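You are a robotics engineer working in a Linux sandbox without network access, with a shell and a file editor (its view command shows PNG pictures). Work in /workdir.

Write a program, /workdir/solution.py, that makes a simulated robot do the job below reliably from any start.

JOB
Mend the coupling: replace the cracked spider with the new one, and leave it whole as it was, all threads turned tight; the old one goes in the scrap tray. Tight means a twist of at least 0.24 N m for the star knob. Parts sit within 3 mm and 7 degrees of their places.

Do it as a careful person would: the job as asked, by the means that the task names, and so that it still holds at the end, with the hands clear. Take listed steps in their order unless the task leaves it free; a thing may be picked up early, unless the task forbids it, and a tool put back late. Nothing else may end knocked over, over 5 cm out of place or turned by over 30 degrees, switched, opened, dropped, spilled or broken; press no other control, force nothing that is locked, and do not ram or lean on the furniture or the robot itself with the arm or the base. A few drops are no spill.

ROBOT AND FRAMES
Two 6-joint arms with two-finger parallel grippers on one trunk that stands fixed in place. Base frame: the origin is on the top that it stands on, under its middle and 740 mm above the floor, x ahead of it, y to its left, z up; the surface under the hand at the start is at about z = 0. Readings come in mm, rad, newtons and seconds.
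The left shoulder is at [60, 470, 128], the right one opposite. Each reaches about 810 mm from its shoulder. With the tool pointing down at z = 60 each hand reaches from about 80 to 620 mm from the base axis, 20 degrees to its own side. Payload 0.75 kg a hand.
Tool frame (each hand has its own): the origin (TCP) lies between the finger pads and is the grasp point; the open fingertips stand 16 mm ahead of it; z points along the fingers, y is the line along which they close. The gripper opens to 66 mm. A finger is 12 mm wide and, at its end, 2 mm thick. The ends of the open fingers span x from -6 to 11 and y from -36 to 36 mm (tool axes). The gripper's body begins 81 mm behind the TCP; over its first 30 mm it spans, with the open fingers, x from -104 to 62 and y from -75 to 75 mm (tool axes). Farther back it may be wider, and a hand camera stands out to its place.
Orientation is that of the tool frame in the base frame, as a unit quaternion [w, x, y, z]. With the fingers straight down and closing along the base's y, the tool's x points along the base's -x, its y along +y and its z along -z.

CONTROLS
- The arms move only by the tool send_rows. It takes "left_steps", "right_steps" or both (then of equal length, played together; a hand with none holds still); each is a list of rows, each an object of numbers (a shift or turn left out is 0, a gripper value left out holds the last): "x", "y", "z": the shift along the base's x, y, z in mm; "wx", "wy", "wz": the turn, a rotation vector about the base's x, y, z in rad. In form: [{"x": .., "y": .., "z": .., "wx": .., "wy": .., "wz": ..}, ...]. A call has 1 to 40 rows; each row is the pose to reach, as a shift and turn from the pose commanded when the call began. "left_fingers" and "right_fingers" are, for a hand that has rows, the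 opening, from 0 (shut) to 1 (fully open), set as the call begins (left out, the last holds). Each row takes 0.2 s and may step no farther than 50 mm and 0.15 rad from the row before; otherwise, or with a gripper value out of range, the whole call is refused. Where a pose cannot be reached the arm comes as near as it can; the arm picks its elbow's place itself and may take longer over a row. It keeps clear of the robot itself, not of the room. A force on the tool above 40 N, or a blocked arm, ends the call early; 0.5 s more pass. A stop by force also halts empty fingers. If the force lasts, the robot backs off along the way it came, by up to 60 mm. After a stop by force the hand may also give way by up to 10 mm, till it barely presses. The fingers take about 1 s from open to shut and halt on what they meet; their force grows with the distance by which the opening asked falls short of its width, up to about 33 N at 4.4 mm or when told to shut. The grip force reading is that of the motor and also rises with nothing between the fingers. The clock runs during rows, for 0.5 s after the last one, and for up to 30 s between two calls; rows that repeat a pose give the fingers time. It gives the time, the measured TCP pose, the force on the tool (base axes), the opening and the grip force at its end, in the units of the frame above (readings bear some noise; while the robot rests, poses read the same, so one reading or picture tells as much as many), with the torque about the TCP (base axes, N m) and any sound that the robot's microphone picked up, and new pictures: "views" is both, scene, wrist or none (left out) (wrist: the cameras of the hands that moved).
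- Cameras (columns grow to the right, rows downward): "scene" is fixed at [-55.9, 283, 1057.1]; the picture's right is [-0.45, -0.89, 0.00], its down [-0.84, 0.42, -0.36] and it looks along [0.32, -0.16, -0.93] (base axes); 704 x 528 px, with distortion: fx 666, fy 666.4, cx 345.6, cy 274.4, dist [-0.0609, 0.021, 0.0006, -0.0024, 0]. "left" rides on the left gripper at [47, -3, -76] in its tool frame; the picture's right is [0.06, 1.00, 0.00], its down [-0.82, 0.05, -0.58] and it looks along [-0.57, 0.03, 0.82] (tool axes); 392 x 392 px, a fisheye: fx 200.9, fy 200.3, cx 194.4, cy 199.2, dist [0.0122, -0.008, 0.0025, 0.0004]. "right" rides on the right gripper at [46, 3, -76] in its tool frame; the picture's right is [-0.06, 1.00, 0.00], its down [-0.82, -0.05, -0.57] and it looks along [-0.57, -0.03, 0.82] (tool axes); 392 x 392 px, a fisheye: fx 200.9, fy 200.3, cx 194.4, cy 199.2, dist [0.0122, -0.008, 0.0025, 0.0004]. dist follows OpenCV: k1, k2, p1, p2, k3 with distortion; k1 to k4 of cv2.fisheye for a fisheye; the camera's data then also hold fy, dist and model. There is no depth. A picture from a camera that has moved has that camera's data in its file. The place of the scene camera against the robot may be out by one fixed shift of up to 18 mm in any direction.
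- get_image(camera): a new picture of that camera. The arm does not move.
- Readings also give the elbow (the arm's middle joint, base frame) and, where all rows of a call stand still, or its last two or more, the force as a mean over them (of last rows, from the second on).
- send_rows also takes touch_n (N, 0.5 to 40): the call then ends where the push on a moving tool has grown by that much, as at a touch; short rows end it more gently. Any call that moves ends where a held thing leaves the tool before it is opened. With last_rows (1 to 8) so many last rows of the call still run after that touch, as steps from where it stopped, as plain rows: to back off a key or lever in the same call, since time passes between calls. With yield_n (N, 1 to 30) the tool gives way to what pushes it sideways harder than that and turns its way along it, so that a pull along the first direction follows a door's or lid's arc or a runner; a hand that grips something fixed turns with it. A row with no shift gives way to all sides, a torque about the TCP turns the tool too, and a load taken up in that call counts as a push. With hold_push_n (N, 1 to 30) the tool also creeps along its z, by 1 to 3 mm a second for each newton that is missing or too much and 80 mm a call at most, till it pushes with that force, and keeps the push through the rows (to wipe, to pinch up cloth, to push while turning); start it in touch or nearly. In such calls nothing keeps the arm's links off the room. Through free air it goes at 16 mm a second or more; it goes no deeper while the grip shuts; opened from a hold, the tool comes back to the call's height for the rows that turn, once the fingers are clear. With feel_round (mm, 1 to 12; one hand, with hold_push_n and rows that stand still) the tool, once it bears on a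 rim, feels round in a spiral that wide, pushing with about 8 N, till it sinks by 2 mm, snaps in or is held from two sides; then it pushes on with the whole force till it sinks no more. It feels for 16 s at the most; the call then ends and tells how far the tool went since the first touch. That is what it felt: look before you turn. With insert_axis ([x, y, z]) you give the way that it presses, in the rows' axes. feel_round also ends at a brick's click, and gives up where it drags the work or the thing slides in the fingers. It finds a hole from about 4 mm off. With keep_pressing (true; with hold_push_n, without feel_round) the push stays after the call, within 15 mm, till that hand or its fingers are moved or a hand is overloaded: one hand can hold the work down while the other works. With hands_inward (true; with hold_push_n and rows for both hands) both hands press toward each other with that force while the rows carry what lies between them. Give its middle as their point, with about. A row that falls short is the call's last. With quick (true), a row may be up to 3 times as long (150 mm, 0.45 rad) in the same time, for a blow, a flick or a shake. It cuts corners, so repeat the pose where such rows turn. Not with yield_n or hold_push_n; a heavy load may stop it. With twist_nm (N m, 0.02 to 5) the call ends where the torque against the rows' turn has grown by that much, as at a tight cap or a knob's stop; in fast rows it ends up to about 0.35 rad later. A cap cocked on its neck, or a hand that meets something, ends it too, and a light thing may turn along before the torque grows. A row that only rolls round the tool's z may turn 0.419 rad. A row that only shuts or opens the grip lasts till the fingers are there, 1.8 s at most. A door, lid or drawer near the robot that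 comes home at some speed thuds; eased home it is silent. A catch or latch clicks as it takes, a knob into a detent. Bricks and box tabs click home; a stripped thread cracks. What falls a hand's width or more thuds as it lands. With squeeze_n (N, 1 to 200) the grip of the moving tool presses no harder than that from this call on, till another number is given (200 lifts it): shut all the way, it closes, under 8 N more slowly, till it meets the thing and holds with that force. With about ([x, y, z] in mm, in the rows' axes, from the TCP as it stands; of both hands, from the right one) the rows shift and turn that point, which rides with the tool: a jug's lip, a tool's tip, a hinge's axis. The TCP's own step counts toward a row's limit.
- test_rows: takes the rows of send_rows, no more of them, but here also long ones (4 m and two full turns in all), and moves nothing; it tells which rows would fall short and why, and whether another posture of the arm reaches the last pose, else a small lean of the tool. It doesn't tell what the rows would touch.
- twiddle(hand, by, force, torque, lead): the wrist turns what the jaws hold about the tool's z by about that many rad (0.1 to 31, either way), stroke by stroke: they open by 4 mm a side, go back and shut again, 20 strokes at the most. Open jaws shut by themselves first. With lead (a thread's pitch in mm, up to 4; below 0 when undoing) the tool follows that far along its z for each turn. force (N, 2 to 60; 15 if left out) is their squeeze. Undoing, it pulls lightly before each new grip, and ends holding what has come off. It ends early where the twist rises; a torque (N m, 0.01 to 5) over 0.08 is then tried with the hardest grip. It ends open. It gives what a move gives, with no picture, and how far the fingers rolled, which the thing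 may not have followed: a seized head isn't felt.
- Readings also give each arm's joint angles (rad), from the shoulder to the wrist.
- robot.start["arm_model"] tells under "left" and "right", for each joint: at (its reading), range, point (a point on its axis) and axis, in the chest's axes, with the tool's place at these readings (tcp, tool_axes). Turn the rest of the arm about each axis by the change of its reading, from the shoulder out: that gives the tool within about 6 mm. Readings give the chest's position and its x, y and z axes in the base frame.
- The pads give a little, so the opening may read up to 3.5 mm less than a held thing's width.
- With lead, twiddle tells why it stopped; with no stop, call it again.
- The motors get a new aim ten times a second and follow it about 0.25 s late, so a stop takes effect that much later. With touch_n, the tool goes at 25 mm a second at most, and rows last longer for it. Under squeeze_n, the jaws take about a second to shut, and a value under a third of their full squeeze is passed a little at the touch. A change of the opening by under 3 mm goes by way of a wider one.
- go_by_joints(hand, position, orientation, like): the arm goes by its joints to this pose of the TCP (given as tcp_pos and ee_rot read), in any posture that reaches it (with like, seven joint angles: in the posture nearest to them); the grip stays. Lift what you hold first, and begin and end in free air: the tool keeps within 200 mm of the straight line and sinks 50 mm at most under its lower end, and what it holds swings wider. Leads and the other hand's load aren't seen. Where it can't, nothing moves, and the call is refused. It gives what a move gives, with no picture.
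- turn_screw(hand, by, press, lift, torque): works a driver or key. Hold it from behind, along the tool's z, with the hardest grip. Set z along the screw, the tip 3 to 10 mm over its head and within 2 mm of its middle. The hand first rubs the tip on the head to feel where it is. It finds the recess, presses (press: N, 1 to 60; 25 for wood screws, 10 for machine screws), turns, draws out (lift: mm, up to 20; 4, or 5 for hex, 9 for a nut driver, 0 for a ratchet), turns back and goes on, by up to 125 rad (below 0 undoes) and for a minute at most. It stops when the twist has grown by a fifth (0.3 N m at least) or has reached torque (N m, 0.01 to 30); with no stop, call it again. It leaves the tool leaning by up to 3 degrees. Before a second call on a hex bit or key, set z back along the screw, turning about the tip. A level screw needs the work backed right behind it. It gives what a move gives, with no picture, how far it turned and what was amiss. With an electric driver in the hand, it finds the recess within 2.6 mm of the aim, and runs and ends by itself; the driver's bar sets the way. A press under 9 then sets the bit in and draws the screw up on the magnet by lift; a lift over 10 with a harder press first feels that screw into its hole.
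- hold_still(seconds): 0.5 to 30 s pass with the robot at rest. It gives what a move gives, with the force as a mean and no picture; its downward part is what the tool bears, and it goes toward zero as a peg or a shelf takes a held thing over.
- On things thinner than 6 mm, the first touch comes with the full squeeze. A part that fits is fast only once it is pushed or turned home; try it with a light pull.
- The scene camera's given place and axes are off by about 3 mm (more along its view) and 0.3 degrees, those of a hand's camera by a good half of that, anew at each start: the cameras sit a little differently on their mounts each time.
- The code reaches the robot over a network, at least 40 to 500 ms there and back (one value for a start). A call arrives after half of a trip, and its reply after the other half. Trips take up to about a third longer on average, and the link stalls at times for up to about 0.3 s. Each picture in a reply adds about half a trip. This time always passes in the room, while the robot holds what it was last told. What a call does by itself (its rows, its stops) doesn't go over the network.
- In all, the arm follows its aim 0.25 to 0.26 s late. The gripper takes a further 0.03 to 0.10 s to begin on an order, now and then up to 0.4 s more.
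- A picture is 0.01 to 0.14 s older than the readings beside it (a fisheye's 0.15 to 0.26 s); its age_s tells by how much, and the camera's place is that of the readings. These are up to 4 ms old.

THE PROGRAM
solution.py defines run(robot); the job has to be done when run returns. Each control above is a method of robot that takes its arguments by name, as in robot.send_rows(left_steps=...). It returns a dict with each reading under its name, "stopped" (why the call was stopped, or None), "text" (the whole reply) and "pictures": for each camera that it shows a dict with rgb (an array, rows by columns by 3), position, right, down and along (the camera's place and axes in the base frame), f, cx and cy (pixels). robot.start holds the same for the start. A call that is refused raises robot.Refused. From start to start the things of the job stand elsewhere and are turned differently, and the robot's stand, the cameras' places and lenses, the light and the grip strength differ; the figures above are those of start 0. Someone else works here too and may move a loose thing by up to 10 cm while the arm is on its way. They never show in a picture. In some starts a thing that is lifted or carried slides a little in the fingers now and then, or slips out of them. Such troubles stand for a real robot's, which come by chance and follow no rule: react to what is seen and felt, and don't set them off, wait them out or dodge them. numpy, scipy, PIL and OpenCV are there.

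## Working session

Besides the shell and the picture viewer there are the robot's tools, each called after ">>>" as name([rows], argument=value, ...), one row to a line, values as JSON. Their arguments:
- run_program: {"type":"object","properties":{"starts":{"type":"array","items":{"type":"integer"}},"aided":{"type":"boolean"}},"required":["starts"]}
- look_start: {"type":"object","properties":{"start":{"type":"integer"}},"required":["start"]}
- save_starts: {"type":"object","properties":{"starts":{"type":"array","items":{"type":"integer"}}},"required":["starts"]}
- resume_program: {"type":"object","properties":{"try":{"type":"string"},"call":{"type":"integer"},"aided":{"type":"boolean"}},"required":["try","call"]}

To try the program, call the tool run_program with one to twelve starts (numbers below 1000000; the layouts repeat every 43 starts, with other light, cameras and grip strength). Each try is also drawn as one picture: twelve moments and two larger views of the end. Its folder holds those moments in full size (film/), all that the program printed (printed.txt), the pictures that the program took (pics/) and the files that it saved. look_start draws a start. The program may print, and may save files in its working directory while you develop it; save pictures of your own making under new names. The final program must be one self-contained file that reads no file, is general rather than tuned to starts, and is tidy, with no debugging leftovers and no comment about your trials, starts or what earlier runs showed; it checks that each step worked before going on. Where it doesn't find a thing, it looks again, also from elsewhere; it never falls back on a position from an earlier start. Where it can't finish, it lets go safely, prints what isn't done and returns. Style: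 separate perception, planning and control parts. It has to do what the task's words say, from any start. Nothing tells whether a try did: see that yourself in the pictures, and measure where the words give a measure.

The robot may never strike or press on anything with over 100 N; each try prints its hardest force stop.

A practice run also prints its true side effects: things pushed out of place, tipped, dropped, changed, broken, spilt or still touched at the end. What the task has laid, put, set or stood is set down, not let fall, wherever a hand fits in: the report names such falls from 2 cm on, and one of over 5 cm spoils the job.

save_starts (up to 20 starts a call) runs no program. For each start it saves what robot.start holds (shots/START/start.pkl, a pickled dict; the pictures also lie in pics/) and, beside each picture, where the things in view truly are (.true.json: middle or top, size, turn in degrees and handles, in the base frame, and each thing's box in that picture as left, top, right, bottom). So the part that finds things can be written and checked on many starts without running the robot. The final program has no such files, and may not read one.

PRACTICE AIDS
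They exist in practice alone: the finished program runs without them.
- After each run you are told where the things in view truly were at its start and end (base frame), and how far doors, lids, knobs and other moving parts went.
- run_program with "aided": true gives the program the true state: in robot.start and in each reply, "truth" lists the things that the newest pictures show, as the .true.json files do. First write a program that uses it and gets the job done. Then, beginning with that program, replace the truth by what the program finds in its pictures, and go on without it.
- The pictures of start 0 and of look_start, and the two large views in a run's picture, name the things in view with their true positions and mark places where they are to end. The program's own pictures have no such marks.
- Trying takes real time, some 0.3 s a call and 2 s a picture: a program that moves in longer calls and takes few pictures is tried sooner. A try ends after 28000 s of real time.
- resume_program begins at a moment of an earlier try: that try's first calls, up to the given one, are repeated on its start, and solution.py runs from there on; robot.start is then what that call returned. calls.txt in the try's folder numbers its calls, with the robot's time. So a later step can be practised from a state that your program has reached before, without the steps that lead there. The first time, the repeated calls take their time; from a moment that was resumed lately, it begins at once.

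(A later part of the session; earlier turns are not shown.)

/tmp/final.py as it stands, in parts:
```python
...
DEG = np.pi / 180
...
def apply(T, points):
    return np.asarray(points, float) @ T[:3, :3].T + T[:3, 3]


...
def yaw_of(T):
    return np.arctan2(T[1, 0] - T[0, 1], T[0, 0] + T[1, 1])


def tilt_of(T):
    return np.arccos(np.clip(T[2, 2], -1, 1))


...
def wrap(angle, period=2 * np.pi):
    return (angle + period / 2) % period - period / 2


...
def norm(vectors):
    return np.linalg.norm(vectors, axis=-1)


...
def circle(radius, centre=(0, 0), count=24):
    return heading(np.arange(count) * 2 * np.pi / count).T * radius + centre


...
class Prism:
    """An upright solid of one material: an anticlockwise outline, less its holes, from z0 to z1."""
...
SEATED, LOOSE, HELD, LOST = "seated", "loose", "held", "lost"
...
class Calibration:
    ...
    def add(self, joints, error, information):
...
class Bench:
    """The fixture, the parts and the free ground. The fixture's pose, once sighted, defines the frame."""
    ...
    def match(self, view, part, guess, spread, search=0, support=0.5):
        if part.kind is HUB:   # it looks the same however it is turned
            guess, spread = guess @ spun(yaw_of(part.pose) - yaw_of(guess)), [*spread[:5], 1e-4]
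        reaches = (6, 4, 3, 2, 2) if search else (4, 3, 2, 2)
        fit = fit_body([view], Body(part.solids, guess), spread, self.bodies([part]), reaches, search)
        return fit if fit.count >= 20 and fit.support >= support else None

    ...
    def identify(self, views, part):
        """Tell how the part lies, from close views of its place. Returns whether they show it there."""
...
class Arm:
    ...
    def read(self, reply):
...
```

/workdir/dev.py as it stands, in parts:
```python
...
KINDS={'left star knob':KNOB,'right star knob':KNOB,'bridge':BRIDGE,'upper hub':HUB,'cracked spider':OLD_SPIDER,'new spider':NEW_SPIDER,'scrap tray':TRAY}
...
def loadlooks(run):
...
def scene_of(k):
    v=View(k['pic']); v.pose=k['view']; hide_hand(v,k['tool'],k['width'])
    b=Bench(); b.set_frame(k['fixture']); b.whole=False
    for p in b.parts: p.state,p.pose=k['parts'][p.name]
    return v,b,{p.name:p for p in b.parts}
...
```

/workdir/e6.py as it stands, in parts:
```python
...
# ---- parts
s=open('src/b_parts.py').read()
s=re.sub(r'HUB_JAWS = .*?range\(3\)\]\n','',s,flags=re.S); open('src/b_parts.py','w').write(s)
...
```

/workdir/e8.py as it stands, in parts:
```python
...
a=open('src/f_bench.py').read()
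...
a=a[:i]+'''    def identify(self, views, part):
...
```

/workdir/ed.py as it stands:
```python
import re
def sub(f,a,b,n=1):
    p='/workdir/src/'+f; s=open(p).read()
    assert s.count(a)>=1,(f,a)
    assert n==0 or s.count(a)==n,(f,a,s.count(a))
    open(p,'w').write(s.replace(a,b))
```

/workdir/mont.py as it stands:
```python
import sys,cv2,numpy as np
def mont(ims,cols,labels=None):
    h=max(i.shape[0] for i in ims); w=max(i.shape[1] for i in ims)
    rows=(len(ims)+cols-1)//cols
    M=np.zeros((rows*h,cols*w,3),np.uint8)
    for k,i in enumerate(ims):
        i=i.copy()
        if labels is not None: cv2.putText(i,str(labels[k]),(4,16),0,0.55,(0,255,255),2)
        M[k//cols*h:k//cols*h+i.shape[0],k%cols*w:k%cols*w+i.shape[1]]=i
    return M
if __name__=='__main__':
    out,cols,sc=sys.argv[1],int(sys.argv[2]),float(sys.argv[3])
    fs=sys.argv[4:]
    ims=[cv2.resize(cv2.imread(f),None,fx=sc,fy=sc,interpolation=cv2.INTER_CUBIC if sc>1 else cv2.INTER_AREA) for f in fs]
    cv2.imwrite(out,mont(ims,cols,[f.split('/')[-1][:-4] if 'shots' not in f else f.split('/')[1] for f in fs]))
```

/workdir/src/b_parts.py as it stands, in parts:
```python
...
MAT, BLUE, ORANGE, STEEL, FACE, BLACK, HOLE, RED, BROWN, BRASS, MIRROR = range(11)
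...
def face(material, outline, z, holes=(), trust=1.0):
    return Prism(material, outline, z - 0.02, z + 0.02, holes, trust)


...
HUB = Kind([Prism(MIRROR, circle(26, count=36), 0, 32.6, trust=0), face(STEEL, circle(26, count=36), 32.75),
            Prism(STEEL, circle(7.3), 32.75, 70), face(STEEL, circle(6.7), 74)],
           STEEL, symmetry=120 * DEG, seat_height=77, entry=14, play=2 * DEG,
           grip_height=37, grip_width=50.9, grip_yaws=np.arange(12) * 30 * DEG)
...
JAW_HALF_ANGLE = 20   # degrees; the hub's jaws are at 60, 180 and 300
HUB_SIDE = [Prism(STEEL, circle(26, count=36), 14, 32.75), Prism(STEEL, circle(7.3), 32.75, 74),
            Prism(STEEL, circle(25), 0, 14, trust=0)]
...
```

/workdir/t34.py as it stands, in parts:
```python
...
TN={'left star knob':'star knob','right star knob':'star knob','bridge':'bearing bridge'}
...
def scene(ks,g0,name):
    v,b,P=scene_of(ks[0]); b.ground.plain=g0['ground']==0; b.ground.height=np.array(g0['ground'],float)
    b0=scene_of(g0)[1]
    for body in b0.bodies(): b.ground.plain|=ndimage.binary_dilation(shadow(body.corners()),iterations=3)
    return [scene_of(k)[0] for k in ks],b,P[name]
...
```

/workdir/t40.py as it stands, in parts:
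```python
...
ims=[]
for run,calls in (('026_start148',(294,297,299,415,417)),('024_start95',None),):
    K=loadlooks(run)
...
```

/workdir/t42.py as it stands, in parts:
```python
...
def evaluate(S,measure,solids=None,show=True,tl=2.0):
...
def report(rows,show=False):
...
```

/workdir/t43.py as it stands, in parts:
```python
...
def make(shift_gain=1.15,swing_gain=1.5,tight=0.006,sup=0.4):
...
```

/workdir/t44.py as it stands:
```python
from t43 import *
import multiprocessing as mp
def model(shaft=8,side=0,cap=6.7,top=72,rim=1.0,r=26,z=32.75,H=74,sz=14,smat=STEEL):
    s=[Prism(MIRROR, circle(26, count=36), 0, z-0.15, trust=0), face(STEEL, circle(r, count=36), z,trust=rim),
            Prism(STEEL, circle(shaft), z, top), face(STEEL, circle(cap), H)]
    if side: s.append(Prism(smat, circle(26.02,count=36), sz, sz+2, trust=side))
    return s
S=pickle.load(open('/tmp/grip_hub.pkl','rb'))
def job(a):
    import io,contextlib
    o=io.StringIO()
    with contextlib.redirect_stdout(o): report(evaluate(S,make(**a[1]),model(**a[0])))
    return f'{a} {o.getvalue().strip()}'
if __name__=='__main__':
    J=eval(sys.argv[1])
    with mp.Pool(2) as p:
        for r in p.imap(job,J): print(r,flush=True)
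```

```bash
cd /workdir && cat > t45.py <<'E'
from t44 import *
rows=evaluate(S,make(),model(side=1)); report(rows,True)
import collections
seq=collections.defaultdict(list)
for r in rows: seq[r[0]].append(r)
for run in ('026_start148','024_start95','024_start98','024_start99','023_start67','024_start100','021_start6','021_start9','021_start10'):
    print(run,' '.join(f'[{r[1]} {r[3]:.1f}/{r[4]} z{r[7]:+.1f} g{r[9]:.1f},{r[11]:.1f}]' for r in seq[run]))
E
python3 t45.py
```

```text
469 tilt rms 0.71 >1.7: 14 >3: 1 swung 9 missed 0 z med 0.44 rms 0.72 >2.2: 3 xy near rms 0.63
    019_start7 353 8 [ 1.8  0.   0.1 -0.3  0.8  1.   1.7 -0.2 36.2]
    019_start7 484 20 [ 0.5  1.  -1.2 -2.   4.7  0.   5.1  0.  39.2]
    019_start7 583 9 [ 1.8  0.   0.1  0.3 -0.2  1.  -0.2 -0.4 36.7]
    019_start7 624 12 [ 1.5  4.   0.6  1.  -1.7  1.   1.6 -0.  37.1]
    019_start7 811 9 [ 3.5  1.   0.5 -0.1  1.6  1.   0.3 -0.2 34.9]
    020_start17 182 0 [ 2.   0.   0.9 -0.7  0.7  1.   1.1 -0.5 35.3]
    020_start22 209 0 [ 2.9  0.   0.7 -0.1  0.8  1.   0.5 -0.8 35.2]
    020_start22 211 1 [ 1.   3.  -2.7 -4.7  1.8  0.   0.5 -0.6 35.2]
    021_start1 184 0 [ 2.1  0.   0.5 -0.6  0.7  1.   0.9 -0.6 33.9]
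    021_start13 196 0 [ 2.3  0.   0.3 -1.8  1.8  1.   0.1 -0.1 34.4]
    021_start23 195 0 [ 2.7  0.   1.1  0.   0.4  1.   0.7 -0.7 36.7]
    023_start67 188 0 [ 2.2  0.   0.1 -0.7  1.8  1.   1.9 -0.2 37.1]
    023_start88 312 0 [ 1.3  1.  -0.9 -2.2 -1.9  0.  -0.5  0.  36.9]
    024_start87 215 1 [ 1.2  1.  -1.4  0.2  2.7  0.  -0.7 -0.1 35.2]
    024_start91 184 0 [ 2.2  0.   0.7 -1.1 -0.2  1.  -0.2 -0.6 35.9]
    024_start99 188 0 [ 3.   0.   1.5 -0.6  0.3  1.  -0.8 -0.9 35.3]
    026_start148 306 2 [ 2.   5.   0.6  0.4 -1.4  1.  -1.9 -0.2 39.9]
026_start148 [207 0.3/0 z-0.1 g0.8,36.7] [209 1.3/1 z-0.5 g0.9,36.7] [297 0.5/0 z-1.3 g-1.1,36.8] [299 4.0/4 z+0.6 g-0.7,38.3] [306 2.0/5 z-1.4 g-1.9,39.9] [313 6.9/8 z+0.5 g1.8,37.9] [320 8.0/9 z+0.1 g3.9,37.7] [337 25.1/30 z+0.2 g10.6,35.9] [344 20.1/24 z+0.1 g10.6,35.9] [351 4.8/9 z-0.3 g10.6,35.9] [358 4.3/8 z-0.9 g10.7,35.9] [376 6.1/6 z+0.5 g13.7,39.7] [415 0.2/0 z-1.0 g0.7,36.2] [417 0.7/1 z+0.3 g0.7,36.3] [424 1.2/1 z-0.5 g0.8,36.3] [427 0.9/1 z+0.1 g0.8,36.3]
024_start95 [185 1.2/0 z+0.6 g0.8,35.6] [187 0.7/1 z+0.9 g0.7,37.7] [298 0.2/0 z-0.3 g0.2,36.9] [300 0.9/1 z+0.5 g0.2,36.9] [307 0.6/1 z+0.1 g0.2,36.9] [309 2.6/3 z-0.3 g0.2,36.9]
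024_start98 [185 1.5/1 z+0.8 g0.0,37.4] [187 1.2/1 z+1.3 g-0.2,41.2] [308 0.1/0 z+0.6 g-0.1,36.6] [310 2.2/2 z+0.9 g-0.1,36.6] [317 0.3/0 z+0.8 g0.3,36.1] [321 1.8/2 z+1.7 g0.3,36.1]
024_start99 [188 3.0/0 z+0.3 g-0.8,35.3] [190 2.9/3 z+2.1 g-0.2,35.1] [308 0.3/0 z+0.7 g-0.4,36.6] [310 0.3/0 z+0.9 g-0.1,36.3] [317 1.4/2 z+0.4 g0.0,36.3] [322 1.6/2 z+0.5 g0.1,36.2]
023_start67 [188 2.2/0 z+1.8 g1.9,37.1] [190 1.9/2 z+1.8 g1.9,37.1] [298 0.7/0 z+0.2 g0.6,35.9] [300 0.2/1 z+0.2 g0.6,35.8] [307 1.8/2 z+0.5 g0.6,35.8] [312 1.7/2 z+0.6 g0.6,35.8]
024_start100 [185 0.5/0 z+0.6 g0.2,37.0] [187 0.6/1 z+0.1 g0.2,37.1] [307 0.6/0 z-0.6 g-0.0,37.4] [343 0.4/0 z-0.8 g-0.7,36.4] [345 0.2/0 z+0.3 g-0.2,38.5] [352 0.8/1 z-0.1 g-0.1,42.6] [359 1.3/0 z-0.5 g-0.0,42.6] [366 1.6/0 z+0.0 g0.3,48.7] [385 7.6/8 z+0.4 g5.5,44.3] [391 0.4/1 z-0.1 g5.4,44.2] [409 13.4/14 z+1.1 g11.0,40.4] [444 1.1/0 z-0.0 g-0.6,36.6] [446 0.9/1 z+0.1 g-0.5,36.6] [449 0.4/0 z+0.2 g-0.5,36.6]
021_start6 [215 0.3/0 z+0.3 g-0.9,35.2] [217 6.6/6 z-0.1 g-0.9,35.3] [299 0.4/1 z-0.9 g-0.1,35.9] [338 0.7/0 z-0.8 g0.0,36.0] [340 0.5/1 z+0.0 g0.3,36.1] [345 0.2/1 z+0.3 g0.5,36.2]
021_start9 [200 0.8/1 z+0.7 g0.6,33.4] [394 0.3/0 z-0.1 g-0.9,35.2] [396 0.6/0 z+1.0 g-0.9,35.3] [403 0.4/0 z+0.4 g-0.9,35.4] [406 0.5/0 z+0.2 g-0.9,35.4]
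021_start10 [197 0.5/0 z+0.1 g1.1,35.6] [199 7.3/8 z+0.4 g0.9,35.4] [313 0.5/0 z+0.7 g-0.5,37.1]
```

```bash
cd /workdir && cat > mkset2.py <<'E'
from dev import *
out=[]
for d in sorted(glob.glob('runs/*/looks.pkl')):
    run=d.split('/')[1]
    if run[:3]<'020': continue
    try: K=loadlooks(run)
    except Exception: continue
    fx=next((np.array(t['centre'][:2]) for k in K for t in k['truth'] or [] if t['name']=='upper hub' and 'centre' in t),None)
    for k in K:
        st,T=k['parts']['upper hub']
        ts=[t for t in k['truth'] or [] if t['name']=='upper hub' and 'centre' in t]
        if st in(LOOSE,SEATED) and ts and ts[0]['tilt']<2 and tilt_of(T)<4*DEG and norm(k['tool'][:2,3]-T[:2,3])<8 and k['parts']['bridge'][0]!=SEATED and not k['held']:
            out.append(dict(k,ground=None,fx=fx,t=ts[0]))
print(len(out)); pickle.dump(out,open('/tmp/standset.pkl','wb'))
E
python3 mkset2.py; cat > t46.py <<'E'
from t42 import *
def model(shaft=8,side=0,cap=6.7,top=72,rim=1.0,r=26,z=32.75,H=74,sz=14,smat=STEEL):
    s=[Prism(MIRROR, circle(26, count=36), 0, z-0.15, trust=0), face(STEEL, circle(r, count=36), z,trust=rim),
            Prism(STEEL, circle(shaft), z, top), face(STEEL, circle(cap), H)]
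    if side: s.append(Prism(smat, circle(26.02,count=36), sz, sz+2, trust=side))
    return s
S=pickle.load(open('/tmp/standset.pkl','rb'))
for label,sol in (('old',HUB.solids),('shaft',model()),('side',model(side=1))):
    R=[]
    for k in S:
        v,b,P=scene_of(k); p=P['upper hub']; p.solids=sol
        f=b.match(v,p,p.pose,[6,6,2,DEG,DEG,10*DEG],search=8,support=0)
        if f is None: R.append((0,0,9,9,9,9,p.state==SEATED)); continue
        e=apply(f.pose,[0,0,37])+np.r_[k['fx']-k['fixture'][:2,3],0]-k['t']['centre']
        R.append((f.count,f.support,*e,tilt_of(f.pose)/DEG,p.state==SEATED))
    R=np.array(R,float)
    for s in (0,1):
        A=R[R[:,-1]==s]
        print(label,'seated' if s else 'loose',len(A),'support',np.percentile(A[:,1],[0,1,5,25,50,90]),'count',np.percentile(A[:,0],[0,5,50]),'xy',np.percentile(norm(A[:,2:4]),[50,95,100]),'z',np.percentile(A[:,4],[0,5,50,95,100]),'tilt',np.percentile(A[:,5],[50,95,100]))
E
python3 t46.py
```

```text
572
old loose 293 support [0.   0.47 0.6  0.7  0.79 0.95] count [ 0. 65. 87.] xy [ 1.97  4.85 12.73] z [-2.26 -1.32  0.    1.62  9.  ] tilt [0.49 0.97 9.  ]
old seated 279 support [0.37 0.39 0.46 0.59 0.73 0.89] count [43.  55.9 71. ] xy [0.55 1.14 1.65] z [-1.47 -1.02  0.01  1.36  1.88] tilt [0.51 1.61 2.88]
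shaft loose 293 support [0.   0.47 0.64 0.77 0.84 0.97] count [ 0. 71. 94.] xy [ 1.98  4.93 12.73] z [-2.28 -1.34 -0.03  1.56  9.  ] tilt [0.49 0.9  9.  ]
shaft seated 279 support [0.33 0.4  0.48 0.66 0.78 0.92] count [44. 59. 75.] xy [0.49 1.08 1.64] z [-1.87 -1.01  0.04  1.32  1.68] tilt [0.35 1.49 2.88]
side loose 293 support [0.   0.38 0.61 0.73 0.79 0.9 ] count [ 0.  75.6 97. ] xy [ 2.    4.92 12.73] z [-2.19 -1.33 -0.02  1.55  9.  ] tilt [0.47 0.86 9.  ]
side seated 279 support [0.42 0.45 0.5  0.65 0.75 0.89] count [61. 71. 89.] xy [0.43 0.94 1.41] z [-1.21 -0.92  0.19  1.37  1.78] tilt [0.36 1.43 3.03]
```

```bash
cd /workdir && grep -l "identify" t*.py | xargs ls -lat | head; ls *.py | tr '\n' ' '; cat exp8.py; cat build.py; cat same.py | head -50
```

```text
-rw-r--r-- 1 agent agent 1106 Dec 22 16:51 t38.py
-rw-r--r-- 1 agent agent 1961 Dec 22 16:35 t36.py
-rw-r--r-- 1 agent agent  414 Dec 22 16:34 t37.py
-rw-r--r-- 1 agent agent 1924 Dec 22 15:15 t25.py
ba.py build.py crop.py dev.py dev0.py devhook.py e1.py e2.py e3.py e4.py e5.py e6.py e7.py e8.py ed.py exp1.py exp2.py exp3.py exp4.py exp5.py exp6.py exp7.py exp8.py exp_common.py kin0.py mkfinal.py mkset.py mkset2.py mont.py old_f_arm.py replay.py rf1.py same.py sheet148.py slides.py solution.py summ.py t1.py t10.py t11.py t12.py t13.py t14.py t15.py t16.py t17.py t18.py t19.py t2.py t20.py t21.py t22.py t23.py t24.py t25.py t26.py t27.py t28.py t29.py t3.py t30.py t31.py t32.py t33.py t34.py t35.py t36.py t37.py t38.py t39.py t4.py t40.py t41.py t42.py t43.py t44.py t45.py t46.py t47.py t48.py t49.py t5.py t50.py t6.py t7.py t8.py t9.py 
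RNG=np.random.default_rng(int(time.time()*1e6)%1000003)
CHANCE={'bridge':0.5,'upper hub':0.7,'left star knob':0,'right star knob':0,'new spider':0,'cracked spider':0}
DROPPED=set()
_follow=Arm.follow
def follow(self,path,opening=None):
    part=self.part
    if part and part.name not in DROPPED and norm(path[-1][:2,3]-path[0][:2,3])>90 and RNG.random()<CHANCE[part.name]:
        DROPPED.add(part.name)
        k=max(1,int(len(path)*RNG.uniform(0,1)))
        _follow(self,path[:k])
        TRACE('EVENT DROP',part.name,(self.tool@self.grip)[:3,3])
        _follow(self,path[k:k+1] or path[-1:],min(66,self.width+12)); self.play([self.command]*2)
        self.play([self.command]*5,0)
        raise Mishap('injected drop')
    return _follow(self,path,opening)
Arm.follow=follow
def screw_on(self,knob):
    seat=self.bench.seat(knob); arm=self.nearest_arm(seat[:3,3]+UP*60)
    if knob.state==LOST: self.hunt(knob)
    if knob.state!=SEATED: self.start_on_stud(arm,knob)
Repair.screw_on=screw_on
_plan_grip=plan_grip
OFF=RNG.random()<0.6
def plan_grip(bench,kin,part,holds):
    if OFF and part.kind is BRIDGE and not part.reached_at:
        far=[h for h in holds if abs(h[0,3])>45]
        return _plan_grip(bench,kin,part,far) if far else (np.inf,holds[0])
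    return _plan_grip(bench,kin,part,holds)
import glob,sys
parts=[open(f).read() for f in sorted(glob.glob('/workdir/src/*.py'))]
if len(sys.argv)>1: parts+= [open('/workdir/devhook.py').read()]+[open(a).read() for a in sys.argv[1:] if a!='-']
open('/workdir/solution.py','w').write(''.join(parts))
"""Replay logged replies to a program and report the first call that differs: same.py program.py run..."""
import sys,pickle,numpy as np,cv2,importlib.util,multiprocessing as mp
class Differs(BaseException): pass
class Fake:
    Refused=KeyError
    def __init__(s,run):
        s.f=open(f'/workdir/runs/{run}/log.pkl','rb'); s.start=pickle.load(s.f); s.n=0
    def __getattr__(s,name):
        def call(**k):
            s.n+=1
            try: n,old,r=pickle.load(s.f)
            except EOFError: raise Differs(f'extra call {s.n}')
            def flat(v):
                if isinstance(v,dict): return [x for a in sorted(v) for x in flat(v[a])]
                if isinstance(v,(list,tuple)): return [x for a in v for x in flat(a)]
                return [v] if not isinstance(v,str) else [hash(v)%1000]
            a,b=np.array(flat(k),float),np.array(flat(old),float)
            if n!=name or a.shape!=b.shape or np.abs(a-b).max()>0.05: raise Differs(f'call {s.n} {n} {name} {a.shape} {b.shape}')
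            for p in r['pictures'].values(): p['rgb']=cv2.imdecode(p['rgb'],1)
            return r
        return call
def one(run):
    cv2.setNumThreads(1)
    spec=importlib.util.spec_from_file_location('prog',sys.argv[1]); m=importlib.util.module_from_spec(spec); sys.modules['prog']=m; spec.loader.exec_module(m)
    r=Fake(run)
    try: m.run(r); return f'{run} same, {r.n} calls'
    except Differs as d: return f'{run} DIFFERS {d}'
if __name__=='__main__':
    with mp.Pool(2) as p:
        for o in p.imap(one,sys.argv[2:]): print(o,flush=True)
```

```bash
cd /workdir && cat t36.py t37.py t38.py; ls -la /tmp/*.pkl *.pkl 2>/dev/null
```

```text
from dev import *
import dev,re,multiprocessing as mp
dev.TRACE=lambda *a:None
from t34 import TN,scene
def cases(run):
    L=open(f'runs/{run}/trace.txt').read().split('\n'); K=loadlooks(run); g0=[x for x in K if x['ground'] is not None][0]; seen=set()
    for l in L:
        m=re.match(r'\[(\d+)\] identify (.*?) (\d) \[',l)
        if not m or m[3]=='0': continue
        c,name,n=int(m[1]),m[2],int(m[3]); ks=[k for k in K if k['call']<=c][-n:]
        guess=apply(ks[0]['parts'][name][1],KINDS[name].solids[0].centre)
        tr=[t for k in ks for t in (k['truth'] or []) if t['name']==TN.get(name,name) and 'centre' in t and norm(np.array(t['centre'][:2])-guess[:2])<70]
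        key=(name,tuple(np.round(guess/20)))
        if key in seen: continue
        seen.add(key); yield c,name,ks,(tr[0] if tr else None),g0,l
def one(run):
    cv2.setNumThreads(1); res=[]
    for c,name,ks,t,g0,l in cases(run):
        if len(sys.argv)>1 and not re.search(sys.argv[1],name) or (run[9:]=='10' and c>330): continue
        V,b,part=scene(ks,g0,name); log=[]; dev.TRACE=lambda *a:log.append(a); t0=time.time()
        ok=b.identify(V,part); a=[x for x in log if x[0]=='identify'][0]
        s=f"{run[9:]}[{c}] {name[-4:]} n{len(V)} "+(f"z{t['centre'][2]:.0f} t{t['tilt']}" if t else 'none')+f" {a[3]} {a[4]} {a[5]}"
        if ok:
            mid=apply(part.pose,[0,0,{HUB:37,KNOB:10.5}.get(part.standing,6)])
            s+=f" -> t{tilt_of(part.pose)/DEG:.0f}{'' if part.kind in part.kinds else 'P'}"+(f" d{norm(mid[:2]-t['centre'][:2]):.0f},{mid[2]-t['centre'][2]:.0f}" if t else '')
            if t and part.kind is HUB: s+=f" y{wrap(yaw_of(part.pose)-t['yaw']*DEG,120*DEG)/DEG:.0f}"
        res.append(s.replace(', ',',')+f' {time.time()-t0:.0f}s')
    return res
if __name__=='__main__':
    with mp.Pool(2) as p:
        R=sum(p.map(one,[d[5:] for d in sorted(glob.glob('runs/020_*'))],1),[])
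    for i in range(0,len(R),2): print(f'{R[i]:75}',*R[i+1:i+2])
from t36 import *
ims=[]
for run,cs in (('020_start17',[196]),('020_start8',[186,315]),('020_start2',[254])):
    for c,name,ks,t,g0,l in cases(run):
        if c not in cs: continue
        V,b,part=scene(ks,g0,name); b.identify(V,part)
        for v in V[:2]: ims.append(crop(draw(v,[part],3,b.bodies([part])),v,part.middle,300,3))
cv2.imwrite('v/p.png',np.vstack([np.hstack(ims[i:i+4]) for i in range(0,8,4)]))
from t34 import *
ims=[]
for run,c0,calls in (('020_start10',225,[226,237,240,547]),('020_start7',158,[159,161,165,167]),('020_start2',246,[247,250,252,256])):
    K=loadlooks(run)
    for run,c,name,ks,t,g0 in hunts(run):
        if c!=c0: continue
        ks=[min(K,key=lambda k:abs(k['call']-c)) for c in calls]
        V,b,part=scene(ks,g0,name); last=part.middle
        for n in (2,3,4):
            t0=time.time(); l=b.lump(V[:n],part,last); print(run,n,len(l),l.mean(0) if len(l) else '',t['centre'],[p.round().tolist() for p in b.strays(V[:n],part,last)][:4],round(time.time()-t0,1))
        part.lay(part.standing,upright(l.mean(0)-part.standing.solids[0].centre)); dev.TRACE=print
        b.identify(V,part); dev.TRACE=lambda *a:None
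        print('looks',[T[:3,3].round().tolist() for T in plan_looks(b,Kinematics(loadlog(run)[0]['arm_model']['right'],pose((0,0,128))),part.middle,slant_offsets(part),b.bodies([part]))])
        for v in V: ims.append(crop(draw(v,[part],2,b.bodies([part])),v,part.middle,300,2))
cv2.imwrite('v/p.png',np.vstack([np.hstack(ims[i:i+4]) for i in range(0,12,4)]))
-rw-r--r-- 1 agent agent 261769520 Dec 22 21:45 /tmp/grip_bridge.pkl
-rw-r--r-- 1 agent agent 349342626 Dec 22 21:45 /tmp/grip_hub.pkl
-rw-r--r-- 1 agent agent 497123876 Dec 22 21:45 /tmp/grip_knob.pkl
-rw-r--r-- 1 agent agent 394517781 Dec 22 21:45 /tmp/grip_spider.pkl
-rw-r--r-- 1 agent agent         0 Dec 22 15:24 /tmp/looks.pkl
-rw-r--r-- 1 agent agent 266476539 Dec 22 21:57 /tmp/standset.pkl
-rw-r--r-- 1 agent agent  64473273 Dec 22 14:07 fallen.pkl
-rw-r--r-- 1 agent agent    116118 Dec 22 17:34 ident.pkl
-rw-r--r-- 1 agent agent  83923559 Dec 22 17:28 jaws.pkl
-rw-r--r-- 1 agent agent         0 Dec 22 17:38 looks.pkl
-rw-r--r-- 1 agent agent      5144 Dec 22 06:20 poses009.pkl
-rw-r--r-- 1 agent agent      6161 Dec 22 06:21 poses009b.pkl
```

```bash
cd /workdir && cat t34.py | head -30; cat > u1.py <<'E'
from dev import *
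import dev,re,multiprocessing as mp
dev.TRACE=lambda *a:None
from t34 import TN,scene
def cases(run):
    L=open(f'runs/{run}/trace.txt').read().split('\n')
    if not any('identify upper hub' in l for l in L): return
    K=loadlooks(run); g0=[x for x in K if x['ground'] is not None][0]; seen=set()
    for l in L:
        m=re.match(r'\[(\d+)\] identify (upper hub) (\d) ',l)
        if not m or m[3]=='0': continue
        c,name,n=int(m[1]),m[2],int(m[3]); ks=[k for k in K if k['call']<=c][-n:]
        guess=apply(ks[0]['parts'][name][1],KINDS[name].solids[0].centre)
        tr=[t for k in ks for t in (k['truth'] or []) if t['name']==TN.get(name,name) and 'centre' in t and norm(np.array(t['centre'][:2])-guess[:2])<70]
        key=(name,tuple(np.round(guess/20)))
        if key in seen: continue
        seen.add(key); yield c,name,ks,(tr[0] if tr else None),g0,l
def one(run):
    cv2.setNumThreads(1); res=[]
    for c,name,ks,t,g0,l in cases(run):
        if (run=='020_start10' and c>330): continue
        V,b,part=scene(ks,g0,name); log=[]; dev.TRACE=lambda *a:log.append(a)
        ok=b.identify(V,part); a=[x for x in log if x[0]=='identify'][0]
        s=f"{run}[{c}] n{len(V)} "+(f"t{t['tilt']}" if t else 'none')+f" | {a[3]}"
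        if ok:
            mid=apply(part.pose,[0,0,37])
            s+=f" t{tilt_of(part.pose)/DEG:.0f}{'' if part.kind in part.kinds else 'P'}"+(f" d{norm(mid[:2]-t['centre'][:2]):.0f},{mid[2]-t['centre'][2]:.0f}" if t else '')
            if t and part.kind is HUB: s+=f" y{wrap(yaw_of(part.pose)-t['yaw']*DEG,120*DEG)/DEG:.0f}"
        res.append(s)
    return res
if __name__=='__main__':
    with mp.Pool(2) as p:
        R=sum(p.map(one,[d.split('/')[1] for d in sorted(glob.glob('runs/02*/looks.pkl'))],1),[])
    print('\n'.join(R))
E
export OMP_NUM_THREADS=1 OPENBLAS_NUM_THREADS=1; time python3 u1.py > /tmp/id_old.txt; wc -l /tmp/id_old.txt
```

```text
from dev import *
import dev,re,multiprocessing as mp
dev.TRACE=lambda *a:None
TN={'left star knob':'star knob','right star knob':'star knob','bridge':'bearing bridge'}
def hunts(run):
    L=open(f'runs/{run}/trace.txt').read().split('\n'); K=loadlooks(run); g0=[x for x in K if x['ground'] is not None][0]
    out=[]; seen=set()
    for i,l in enumerate(L):
        m=re.match(r'\[(\d+)\] HUNT (.*)',l)
        if not m: continue
        c,name=int(m[1]),m[2]; ks=[k for k in K if k['call']>c and k['held'] is None][:4]
        if not ks: continue
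        tr=[t for k in ks for t in (k['truth'] or []) if t['name']==TN.get(name,name) and 'centre' in t]
        if not tr: continue
        last=ks[0]['parts'][name][1][:3,3]
        others=[p[1][:2,3] for n,p in ks[0]['parts'].items() if n!=name and 'knob' in n and 'knob' in name]
        tr=[t for t in tr if all(norm(np.array(t['centre'][:2])-o)>25 for o in others)]
        if not tr: continue
        t=tr[0]; key=(name,tuple(np.round(np.array(t['centre'])/10)))
        if key in seen: continue
        seen.add(key); out.append((run,c,name,ks,t,g0))
    return out
def scene(ks,g0,name):
    v,b,P=scene_of(ks[0]); b.ground.plain=g0['ground']==0; b.ground.height=np.array(g0['ground'],float)
    b0=scene_of(g0)[1]
    for body in b0.bodies(): b.ground.plain|=ndimage.binary_dilation(shadow(body.corners()),iterations=3)
    return [scene_of(k)[0] for k in ks],b,P[name]
def one(run):
    cv2.setNumThreads(1); res=[]
    for run,c,name,ks,t,g0 in hunts(run):
103 /tmp/id_old.txt
real	1m56.089s
user	3m38.755s
sys	0m4.717s
```

```bash
cd /workdir && python3 - <<'E'
from ed import sub
sub('b_parts.py',"""            Prism(STEEL, circle(7.3), 32.75, 70), face(STEEL, circle(6.7), 74)],""",
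"""            Prism(STEEL, circle(26.02, count=36), 14, 16),
            Prism(STEEL, circle(8), 32.75, 72), face(STEEL, circle(6.7), 74)],""")
E
export OMP_NUM_THREADS=1 OPENBLAS_NUM_THREADS=1; python3 u1.py > /tmp/id_new.txt; cp src/b_parts.py /tmp/b_keep.py
sed -i 's/Prism(STEEL, circle(7.3), 32.75, 74),/Prism(STEEL, circle(8), 32.75, 73.5),/' src/b_parts.py; python3 u1.py > /tmp/id_new8.txt; cp /tmp/b_keep.py src/b_parts.py
paste -d'|' /tmp/id_old.txt <(cut -d'|' -f2 /tmp/id_new.txt) <(cut -d'|' -f2 /tmp/id_new8.txt) | sed 's/_start/_/' | column -t -s'|'
```

```text
bash: column: command not found
```

```bash
cd /workdir && grep -n "circle(7.3)\|circle(8)" src/b_parts.py; wc -l /tmp/id_*.txt; paste -d'|' /tmp/id_old.txt <(cut -d'|' -f2 /tmp/id_new.txt) <(cut -d'|' -f2 /tmp/id_new8.txt) | sed 's/_start/_/'
```

```text
95:            Prism(STEEL, circle(8), 32.75, 72), face(STEEL, circle(6.7), 74)],
107:HUB_SIDE = [Prism(STEEL, circle(26, count=36), 14, 32.75), Prism(STEEL, circle(7.3), 32.75, 74),
  103 /tmp/id_new.txt
  103 /tmp/id_new8.txt
  103 /tmp/id_old.txt
  309 total
020_0[208] n3 t0 | 154 t0 d7,-1 y0| 144 t0 d7,-1 y0| 144 t0 d7,-1 y0
020_10[233] n2 none | 0| 0| 0
020_10[237] n2 t46 | 0| 0| 0
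020_10[245] n2 none | 0| 0| 0
020_10[258] n2 none | 0| 0| 0
020_10[267] n2 none | 0| 0| 0
020_10[279] n2 none | 0| 0| 0
020_10[288] n2 none | 0| 0| 0
020_10[295] n3 none | 0| 0| 0
020_10[311] n3 none | 0| 0| 0
020_10[320] n2 none | 0| 0| 0
020_10[326] n3 none | 0| 0| 0
020_12[195] n3 t0 | 160 t0 d4,-1 y1| 155 t0 d4,-1 y1| 155 t0 d4,-1 y1
020_14[229] n3 t0 | 154 t0 d4,-1 y1| 148 t0 d4,-1 y1| 148 t0 d4,-1 y1
020_17[196] n2 t90 | 24 t91 d2,-1| 24 t91 d2,-1| 34 t91 d2,-2
020_17[322] n2 t0 | 111 t0 d3,0 y-1| 95 t0 d3,0 y-1| 95 t0 d3,0 y-1
020_19[281] n3 t0 | 154 t0 d7,-0 y-2| 154 t0 d7,-0 y-1| 154 t0 d7,-0 y-1
020_2[254] n3 t131 | 63 t134P d7,-1| 63 t134P d7,-1| 71 t133P d8,-1
020_2[268] n2 none | 0| 0| 0
020_4[300] n2 t0 | 90 t0 d3,1 y1| 77 t0 d3,1 y1| 77 t0 d3,1 y1
020_5[233] n2 t0 | 100 t0 d1,-0 y0| 93 t0 d1,-0 y0| 93 t0 d1,-0 y0
020_7[212] n3 t0 | 164 t0 d2,1 y1| 155 t0 d2,1 y1| 155 t0 d2,1 y1
020_8[186] n2 t90 | 41 t90 d6,-2| 41 t90 d6,-2| 51 t90 d5,-2
020_8[315] n2 t90 | 40 t90 d1,0| 40 t90 d1,0| 59 t90 d1,0
020_8[347] n3 t0 | 129 t0 d2,-0 y0| 129 t0 d2,-0 y0| 129 t0 d2,-0 y0
021_10[330] n3 t0 | -20| -33| -33
021_10[338] n3 none | 0| 0| 0
021_10[358] n2 none | 0| 0| 0
021_10[364] n2 none | 0| 0| 0
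021_11[208] n2 t90 | 34 t91 d9,-3| 34 t91 d9,-3| 36 t90 d9,-3
021_11[363] n2 t90 | 20 t90 d8,-1| 20 t90 d8,-1| 40 t91 d8,-1
021_11[479] n2 t90 | 35 t90 d8,-1| 35 t90 d8,-1| 29 t90 d9,-1
021_11[552] n2 t0 | 110 t0 d8,-1 y0| 97 t0 d8,-1 y0| 97 t0 d8,-1 y0
021_13[211] n2 t115 | 48 t114 d3,0| 48 t114 d3,0| 67 t114 d2,1
021_13[341] n2 t90 | 34 t92 d7,2| 34 t92 d7,2| 44 t114 d11,-3
021_13[381] n2 t0 | 97 t0 d7,2 y-1| 85 t0 d7,2 y-1| 85 t0 d7,2 y-1
021_15[190] n3 t115 | 47 t115 d2,-2| 47 t115 d2,-2| 56 t114 d2,-1
021_16[199] n3 t0 | 99 t0 d3,-1 y2| 98 t0 d3,-1 y2| 98 t0 d3,-1 y2
021_16[379] n2 t0 | 112 t0 d2,0 y4| 95 t0 d3,1 y4| 95 t0 d3,1 y4
021_16[466] n2 t0 | 103 t0 d2,1 y2| 95 t0 d3,1 y2| 95 t0 d3,1 y2
021_23[210] n2 none | 0| 0| 0
021_23[218] n3 t90 | 35 t90 d3,2| 35 t90 d3,2| 8 t91 d2,1
021_23[383] n2 t0 | 114 t0 d1,-0 y2| 102 t0 d1,-0 y2| 102 t0 d1,-0 y2
021_3[307] n2 t90 | 26 t90 d4,-2| 26 t90 d4,-2| 24 t90 d4,-2
021_3[347] n2 t90 | 23 t91 d7,-0| 23 t91 d7,-0| 26 t92 d8,0
021_3[554] n2 t90 | 11 t92 d9,-0| 11 t92 d9,-0| 15 t90 d9,-1
021_3[570] n2 t90 | 12 t90 d8,-0| 12 t90 d8,-0| 11 t93 d9,1
021_3[583] n4 none | 0| 0| 0
021_3[585] n3 none | 0| 0| 0
021_3[596] n4 none | 0| 0| 0
021_3[604] n2 none | 0| 0| 0
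021_3[625] n4 none | 0| 0| 0
021_3[629] n4 none | 0| 0| 0
021_3[633] n4 none | 0| 0| 0
021_3[639] n4 none | 0| 0| 0
021_3[642] n3 none | 0| 0| 0
021_3[644] n3 none | 0| 0| 0
021_6[315] n2 t0 | 104 t0 d4,-1 y1| 111 t0 d4,-1 y1| 111 t0 d4,-1 y1
021_9[216] n2 t115 | 24 t115 d8,-0| 24 t115 d8,-0| 21 t115 d9,-0
021_9[340] n2 t90 | 27 t90 d8,-0| 27 t90 d8,-0| 43 t92 d6,1
021_9[380] n3 t0 | 156 t0 d7,-0 y2| 154 t0 d7,-0 y2| 154 t0 d7,-0 y2
022_10[341] n2 none | 0| 0| 0
022_10[349] n2 none | 0| 0| 0
022_21[215] n2 t0 | 113 t0 d3,-1 y-1| 118 t0 d3,-1 y0| 118 t0 d3,-1 y0
022_24[218] n2 none | 0| 0| 0
022_24[231] n3 none | 0| 0| 0
022_24[252] n3 none | 0| 0| 0
022_24[259] n2 none | 0| 0| 0
022_24[273] n4 none | 0| 0| 0
022_24[276] n3 none | 0| 0| 0
022_24[281] n4 none | 0| 0| 0
022_24[284] n3 none | 0| 0| 0
022_24[288] n3 none | 0| 0| 0
022_24[294] n4 none | 0| 0| 0
022_25[236] n3 t90 | 72 t90 d5,-1| 72 t90 d5,-1| 96 t90 d5,-1
022_25[382] n2 t90 | 69 t90 d4,-1| 69 t90 d4,-1| 70 t90 d4,-2
022_25[416] n2 t0 | 103 t0 d5,-1 y3| 88 t0 d5,-0 y3| 88 t0 d5,-0 y3
022_26[385] n2 t0 | 106 t0 d4,-1 y-0| 115 t0 d4,-1 y1| 115 t0 d4,-1 y1
022_26[411] n2 none | 0| 0| 0
022_26[419] n3 t115 | 48 t115 d4,-0| 48 t115 d4,-0| 73 t115 d4,-1
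022_26[458] n3 t115 | 48 t115 d5,1| 48 t115 d5,1| 48 t117 d4,1
022_26[504] n3 t115 | 36 t49P d17,15| 36 t49P d17,15| 36 t115 d4,1
022_26[543] n2 t90 | 55 t90 d4,3| 55 t90 d4,3| 65 t90 d5,3
022_26[570] n2 t90 | 45 t90 d4,2| 45 t90 d4,2| 64 t90 d5,3
022_26[682] n2 t0 | 113 t0 d5,0 y-0| 103 t0 d5,0 y-0| 103 t0 d5,0 y-0
022_28[215] n2 t115 | 42 t115 d12,-2| 42 t115 d12,-2| 44 t115 d12,-1
022_28[432] n2 t90 | 31 t90 d13,1| 31 t90 d13,1| 45 t92 d12,1
022_28[492] n2 t0 | 102 t0 d13,1 y-1| 108 t0 d13,1 y-1| 108 t0 d13,1 y-1
022_29[192] n2 t115 | 26 t109 d1,1| 26 t109 d1,1| 22 t111 d2,1
022_29[322] n3 t90 | 33 t91 d3,0| 33 t91 d3,0| 40 t90 d2,-0
022_29[411] n3 t90 | 28 t91 d2,0| 28 t91 d2,0| 38 t91 d2,0
022_29[436] n3 t90 | 33 t91 d3,0| 33 t91 d3,0| 40 t91 d2,0
022_29[624] n3 t90 | 31 t90 d3,0| 31 t90 d3,0| 35 t91 d3,-0
022_3[211] n2 t90 | 59 t89 d5,-1| 59 t89 d5,-1| 70 t90 d5,-2
022_30[210] n2 t0 | 93 t0 d2,0 y3| 104 t0 d3,-1 y4| 104 t0 d3,-1 y4
023_73[307] n3 t0 | 157 t0 d1,-1 y0| 163 t0 d1,-1 y0| 163 t0 d1,-1 y0
024_100[321] n3 t0 | 167 t0 d5,-1 y1| 157 t0 d5,-1 y1| 157 t0 d5,-1 y1
024_100[429] n3 t0 | 156 t0 d4,-1 y-1| 146 t0 d4,-1 y0| 146 t0 d4,-1 y0
024_90[187] n2 t0 | 45 t0 d3,2 y-2| 41 t0 d3,1 y-1| 41 t0 d3,1 y-1
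024_90[285] n2 t0 | 89 t0 d2,0 y3| 80 t0 d2,0 y3| 80 t0 d2,0 y3
024_92[201] n2 t0 | 93 t0 d7,0 y0| 95 t0 d7,0 y0| 95 t0 d7,0 y0
024_98[295] n2 t0 | 102 t0 d7,1 y0| 103 t0 d7,1 y0| 103 t0 d7,1 y0
026_148[396] n3 t0 | 136 t0 d7,-1 y2| 143 t0 d7,-1 y2| 143 t0 d7,-1 y2
```

```bash
cd /workdir && cat > u2.py <<'E'
from t43 import *
import multiprocessing as mp, io, contextlib
def job(a):
    S=pickle.load(open(f'/tmp/grip_{a[0]}.pkl','rb'))
    o=io.StringIO()
    with contextlib.redirect_stdout(o): report(evaluate(S,Bench.measure_grip if a[1] is None else make(**a[1])),len(a)>2)
    return f'{a} {o.getvalue().strip()}'
if __name__=='__main__':
    with mp.Pool(2) as p:
        for r in p.imap(job,eval(sys.argv[1])): print(r,flush=True)
E
export OMP_NUM_THREADS=1 OPENBLAS_NUM_THREADS=1; python3 u2.py "[(n,m) for n in ('bridge','knob','spider','hub') for m in (None,{},dict(swing_gain=1.25))]"; grep -n "TRUTH upper hub" runs/021_start10/trace.txt | awk -F'[][]' '$2>300 && $2<345' | head
```

```text
('bridge', None) 373 tilt rms 0.54 >1.7: 0 >3: 0 swung 8 missed 7 z med 0.30 rms 0.89 >2.2: 10 xy near rms 0.72
('bridge', {}) 373 tilt rms 0.53 >1.7: 0 >3: 0 swung 8 missed 7 z med 0.28 rms 0.89 >2.2: 10 xy near rms 0.70
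('bridge', {'swing_gain': 1.25}) 373 tilt rms 0.53 >1.7: 0 >3: 0 swung 8 missed 7 z med 0.28 rms 0.89 >2.2: 10 xy near rms 0.70
('knob', None) 707 tilt rms 1.82 >1.7: 232 >3: 88 swung 1 missed 1 z med -0.85 rms 1.04 >2.2: 30 xy near rms 1.53
('knob', {}) 707 tilt rms 0.86 >1.7: 34 >3: 7 swung 1 missed 1 z med -0.99 rms 1.15 >2.2: 38 xy near rms 1.57
('knob', {'swing_gain': 1.25}) 707 tilt rms 1.06 >1.7: 60 >3: 18 swung 1 missed 1 z med -0.99 rms 1.12 >2.2: 37 xy near rms 1.56
('spider', None) 555 tilt rms 1.51 >1.7: 199 >3: 1 swung 0 missed 0 z med -0.51 rms 0.94 >2.2: 18 xy near rms 0.51
('spider', {}) 555 tilt rms 1.36 >1.7: 127 >3: 0 swung 0 missed 0 z med -0.51 rms 0.93 >2.2: 20 xy near rms 0.51
('spider', {'swing_gain': 1.25}) 555 tilt rms 1.36 >1.7: 127 >3: 0 swung 0 missed 0 z med -0.51 rms 0.93 >2.2: 20 xy near rms 0.51
('hub', None) 469 tilt rms 0.86 >1.7: 29 >3: 4 swung 9 missed 3 z med 0.50 rms 0.75 >2.2: 8 xy near rms 0.69
('hub', {}) 469 tilt rms 0.70 >1.7: 14 >3: 1 swung 9 missed 0 z med 0.45 rms 0.71 >2.2: 3 xy near rms 0.63
('hub', {'swing_gain': 1.25}) 469 tilt rms 0.66 >1.7: 9 >3: 1 swung 9 missed 0 z med 0.43 rms 0.66 >2.2: 2 xy near rms 0.62
504:[312]    TRUTH upper hub (447.0, -144.0, 53.0) -180.0 0 [16.0, 91.0]
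506:[313]    TRUTH upper hub (447.0, -144.0, 54.0) -180.0 0 [17.0, 91.0]
510:[314]    TRUTH upper hub (388.0, -139.0, 97.0) -143.0 1 [60.0, 135.0]
512:[315]    TRUTH upper hub (387.0, -137.0, 37.0) -144.0 0 [0.0, 74.0]
521:[327]    TRUTH upper hub (461.0, -185.0, 37.0) -149.0 0 [0.0, 74.0]
```

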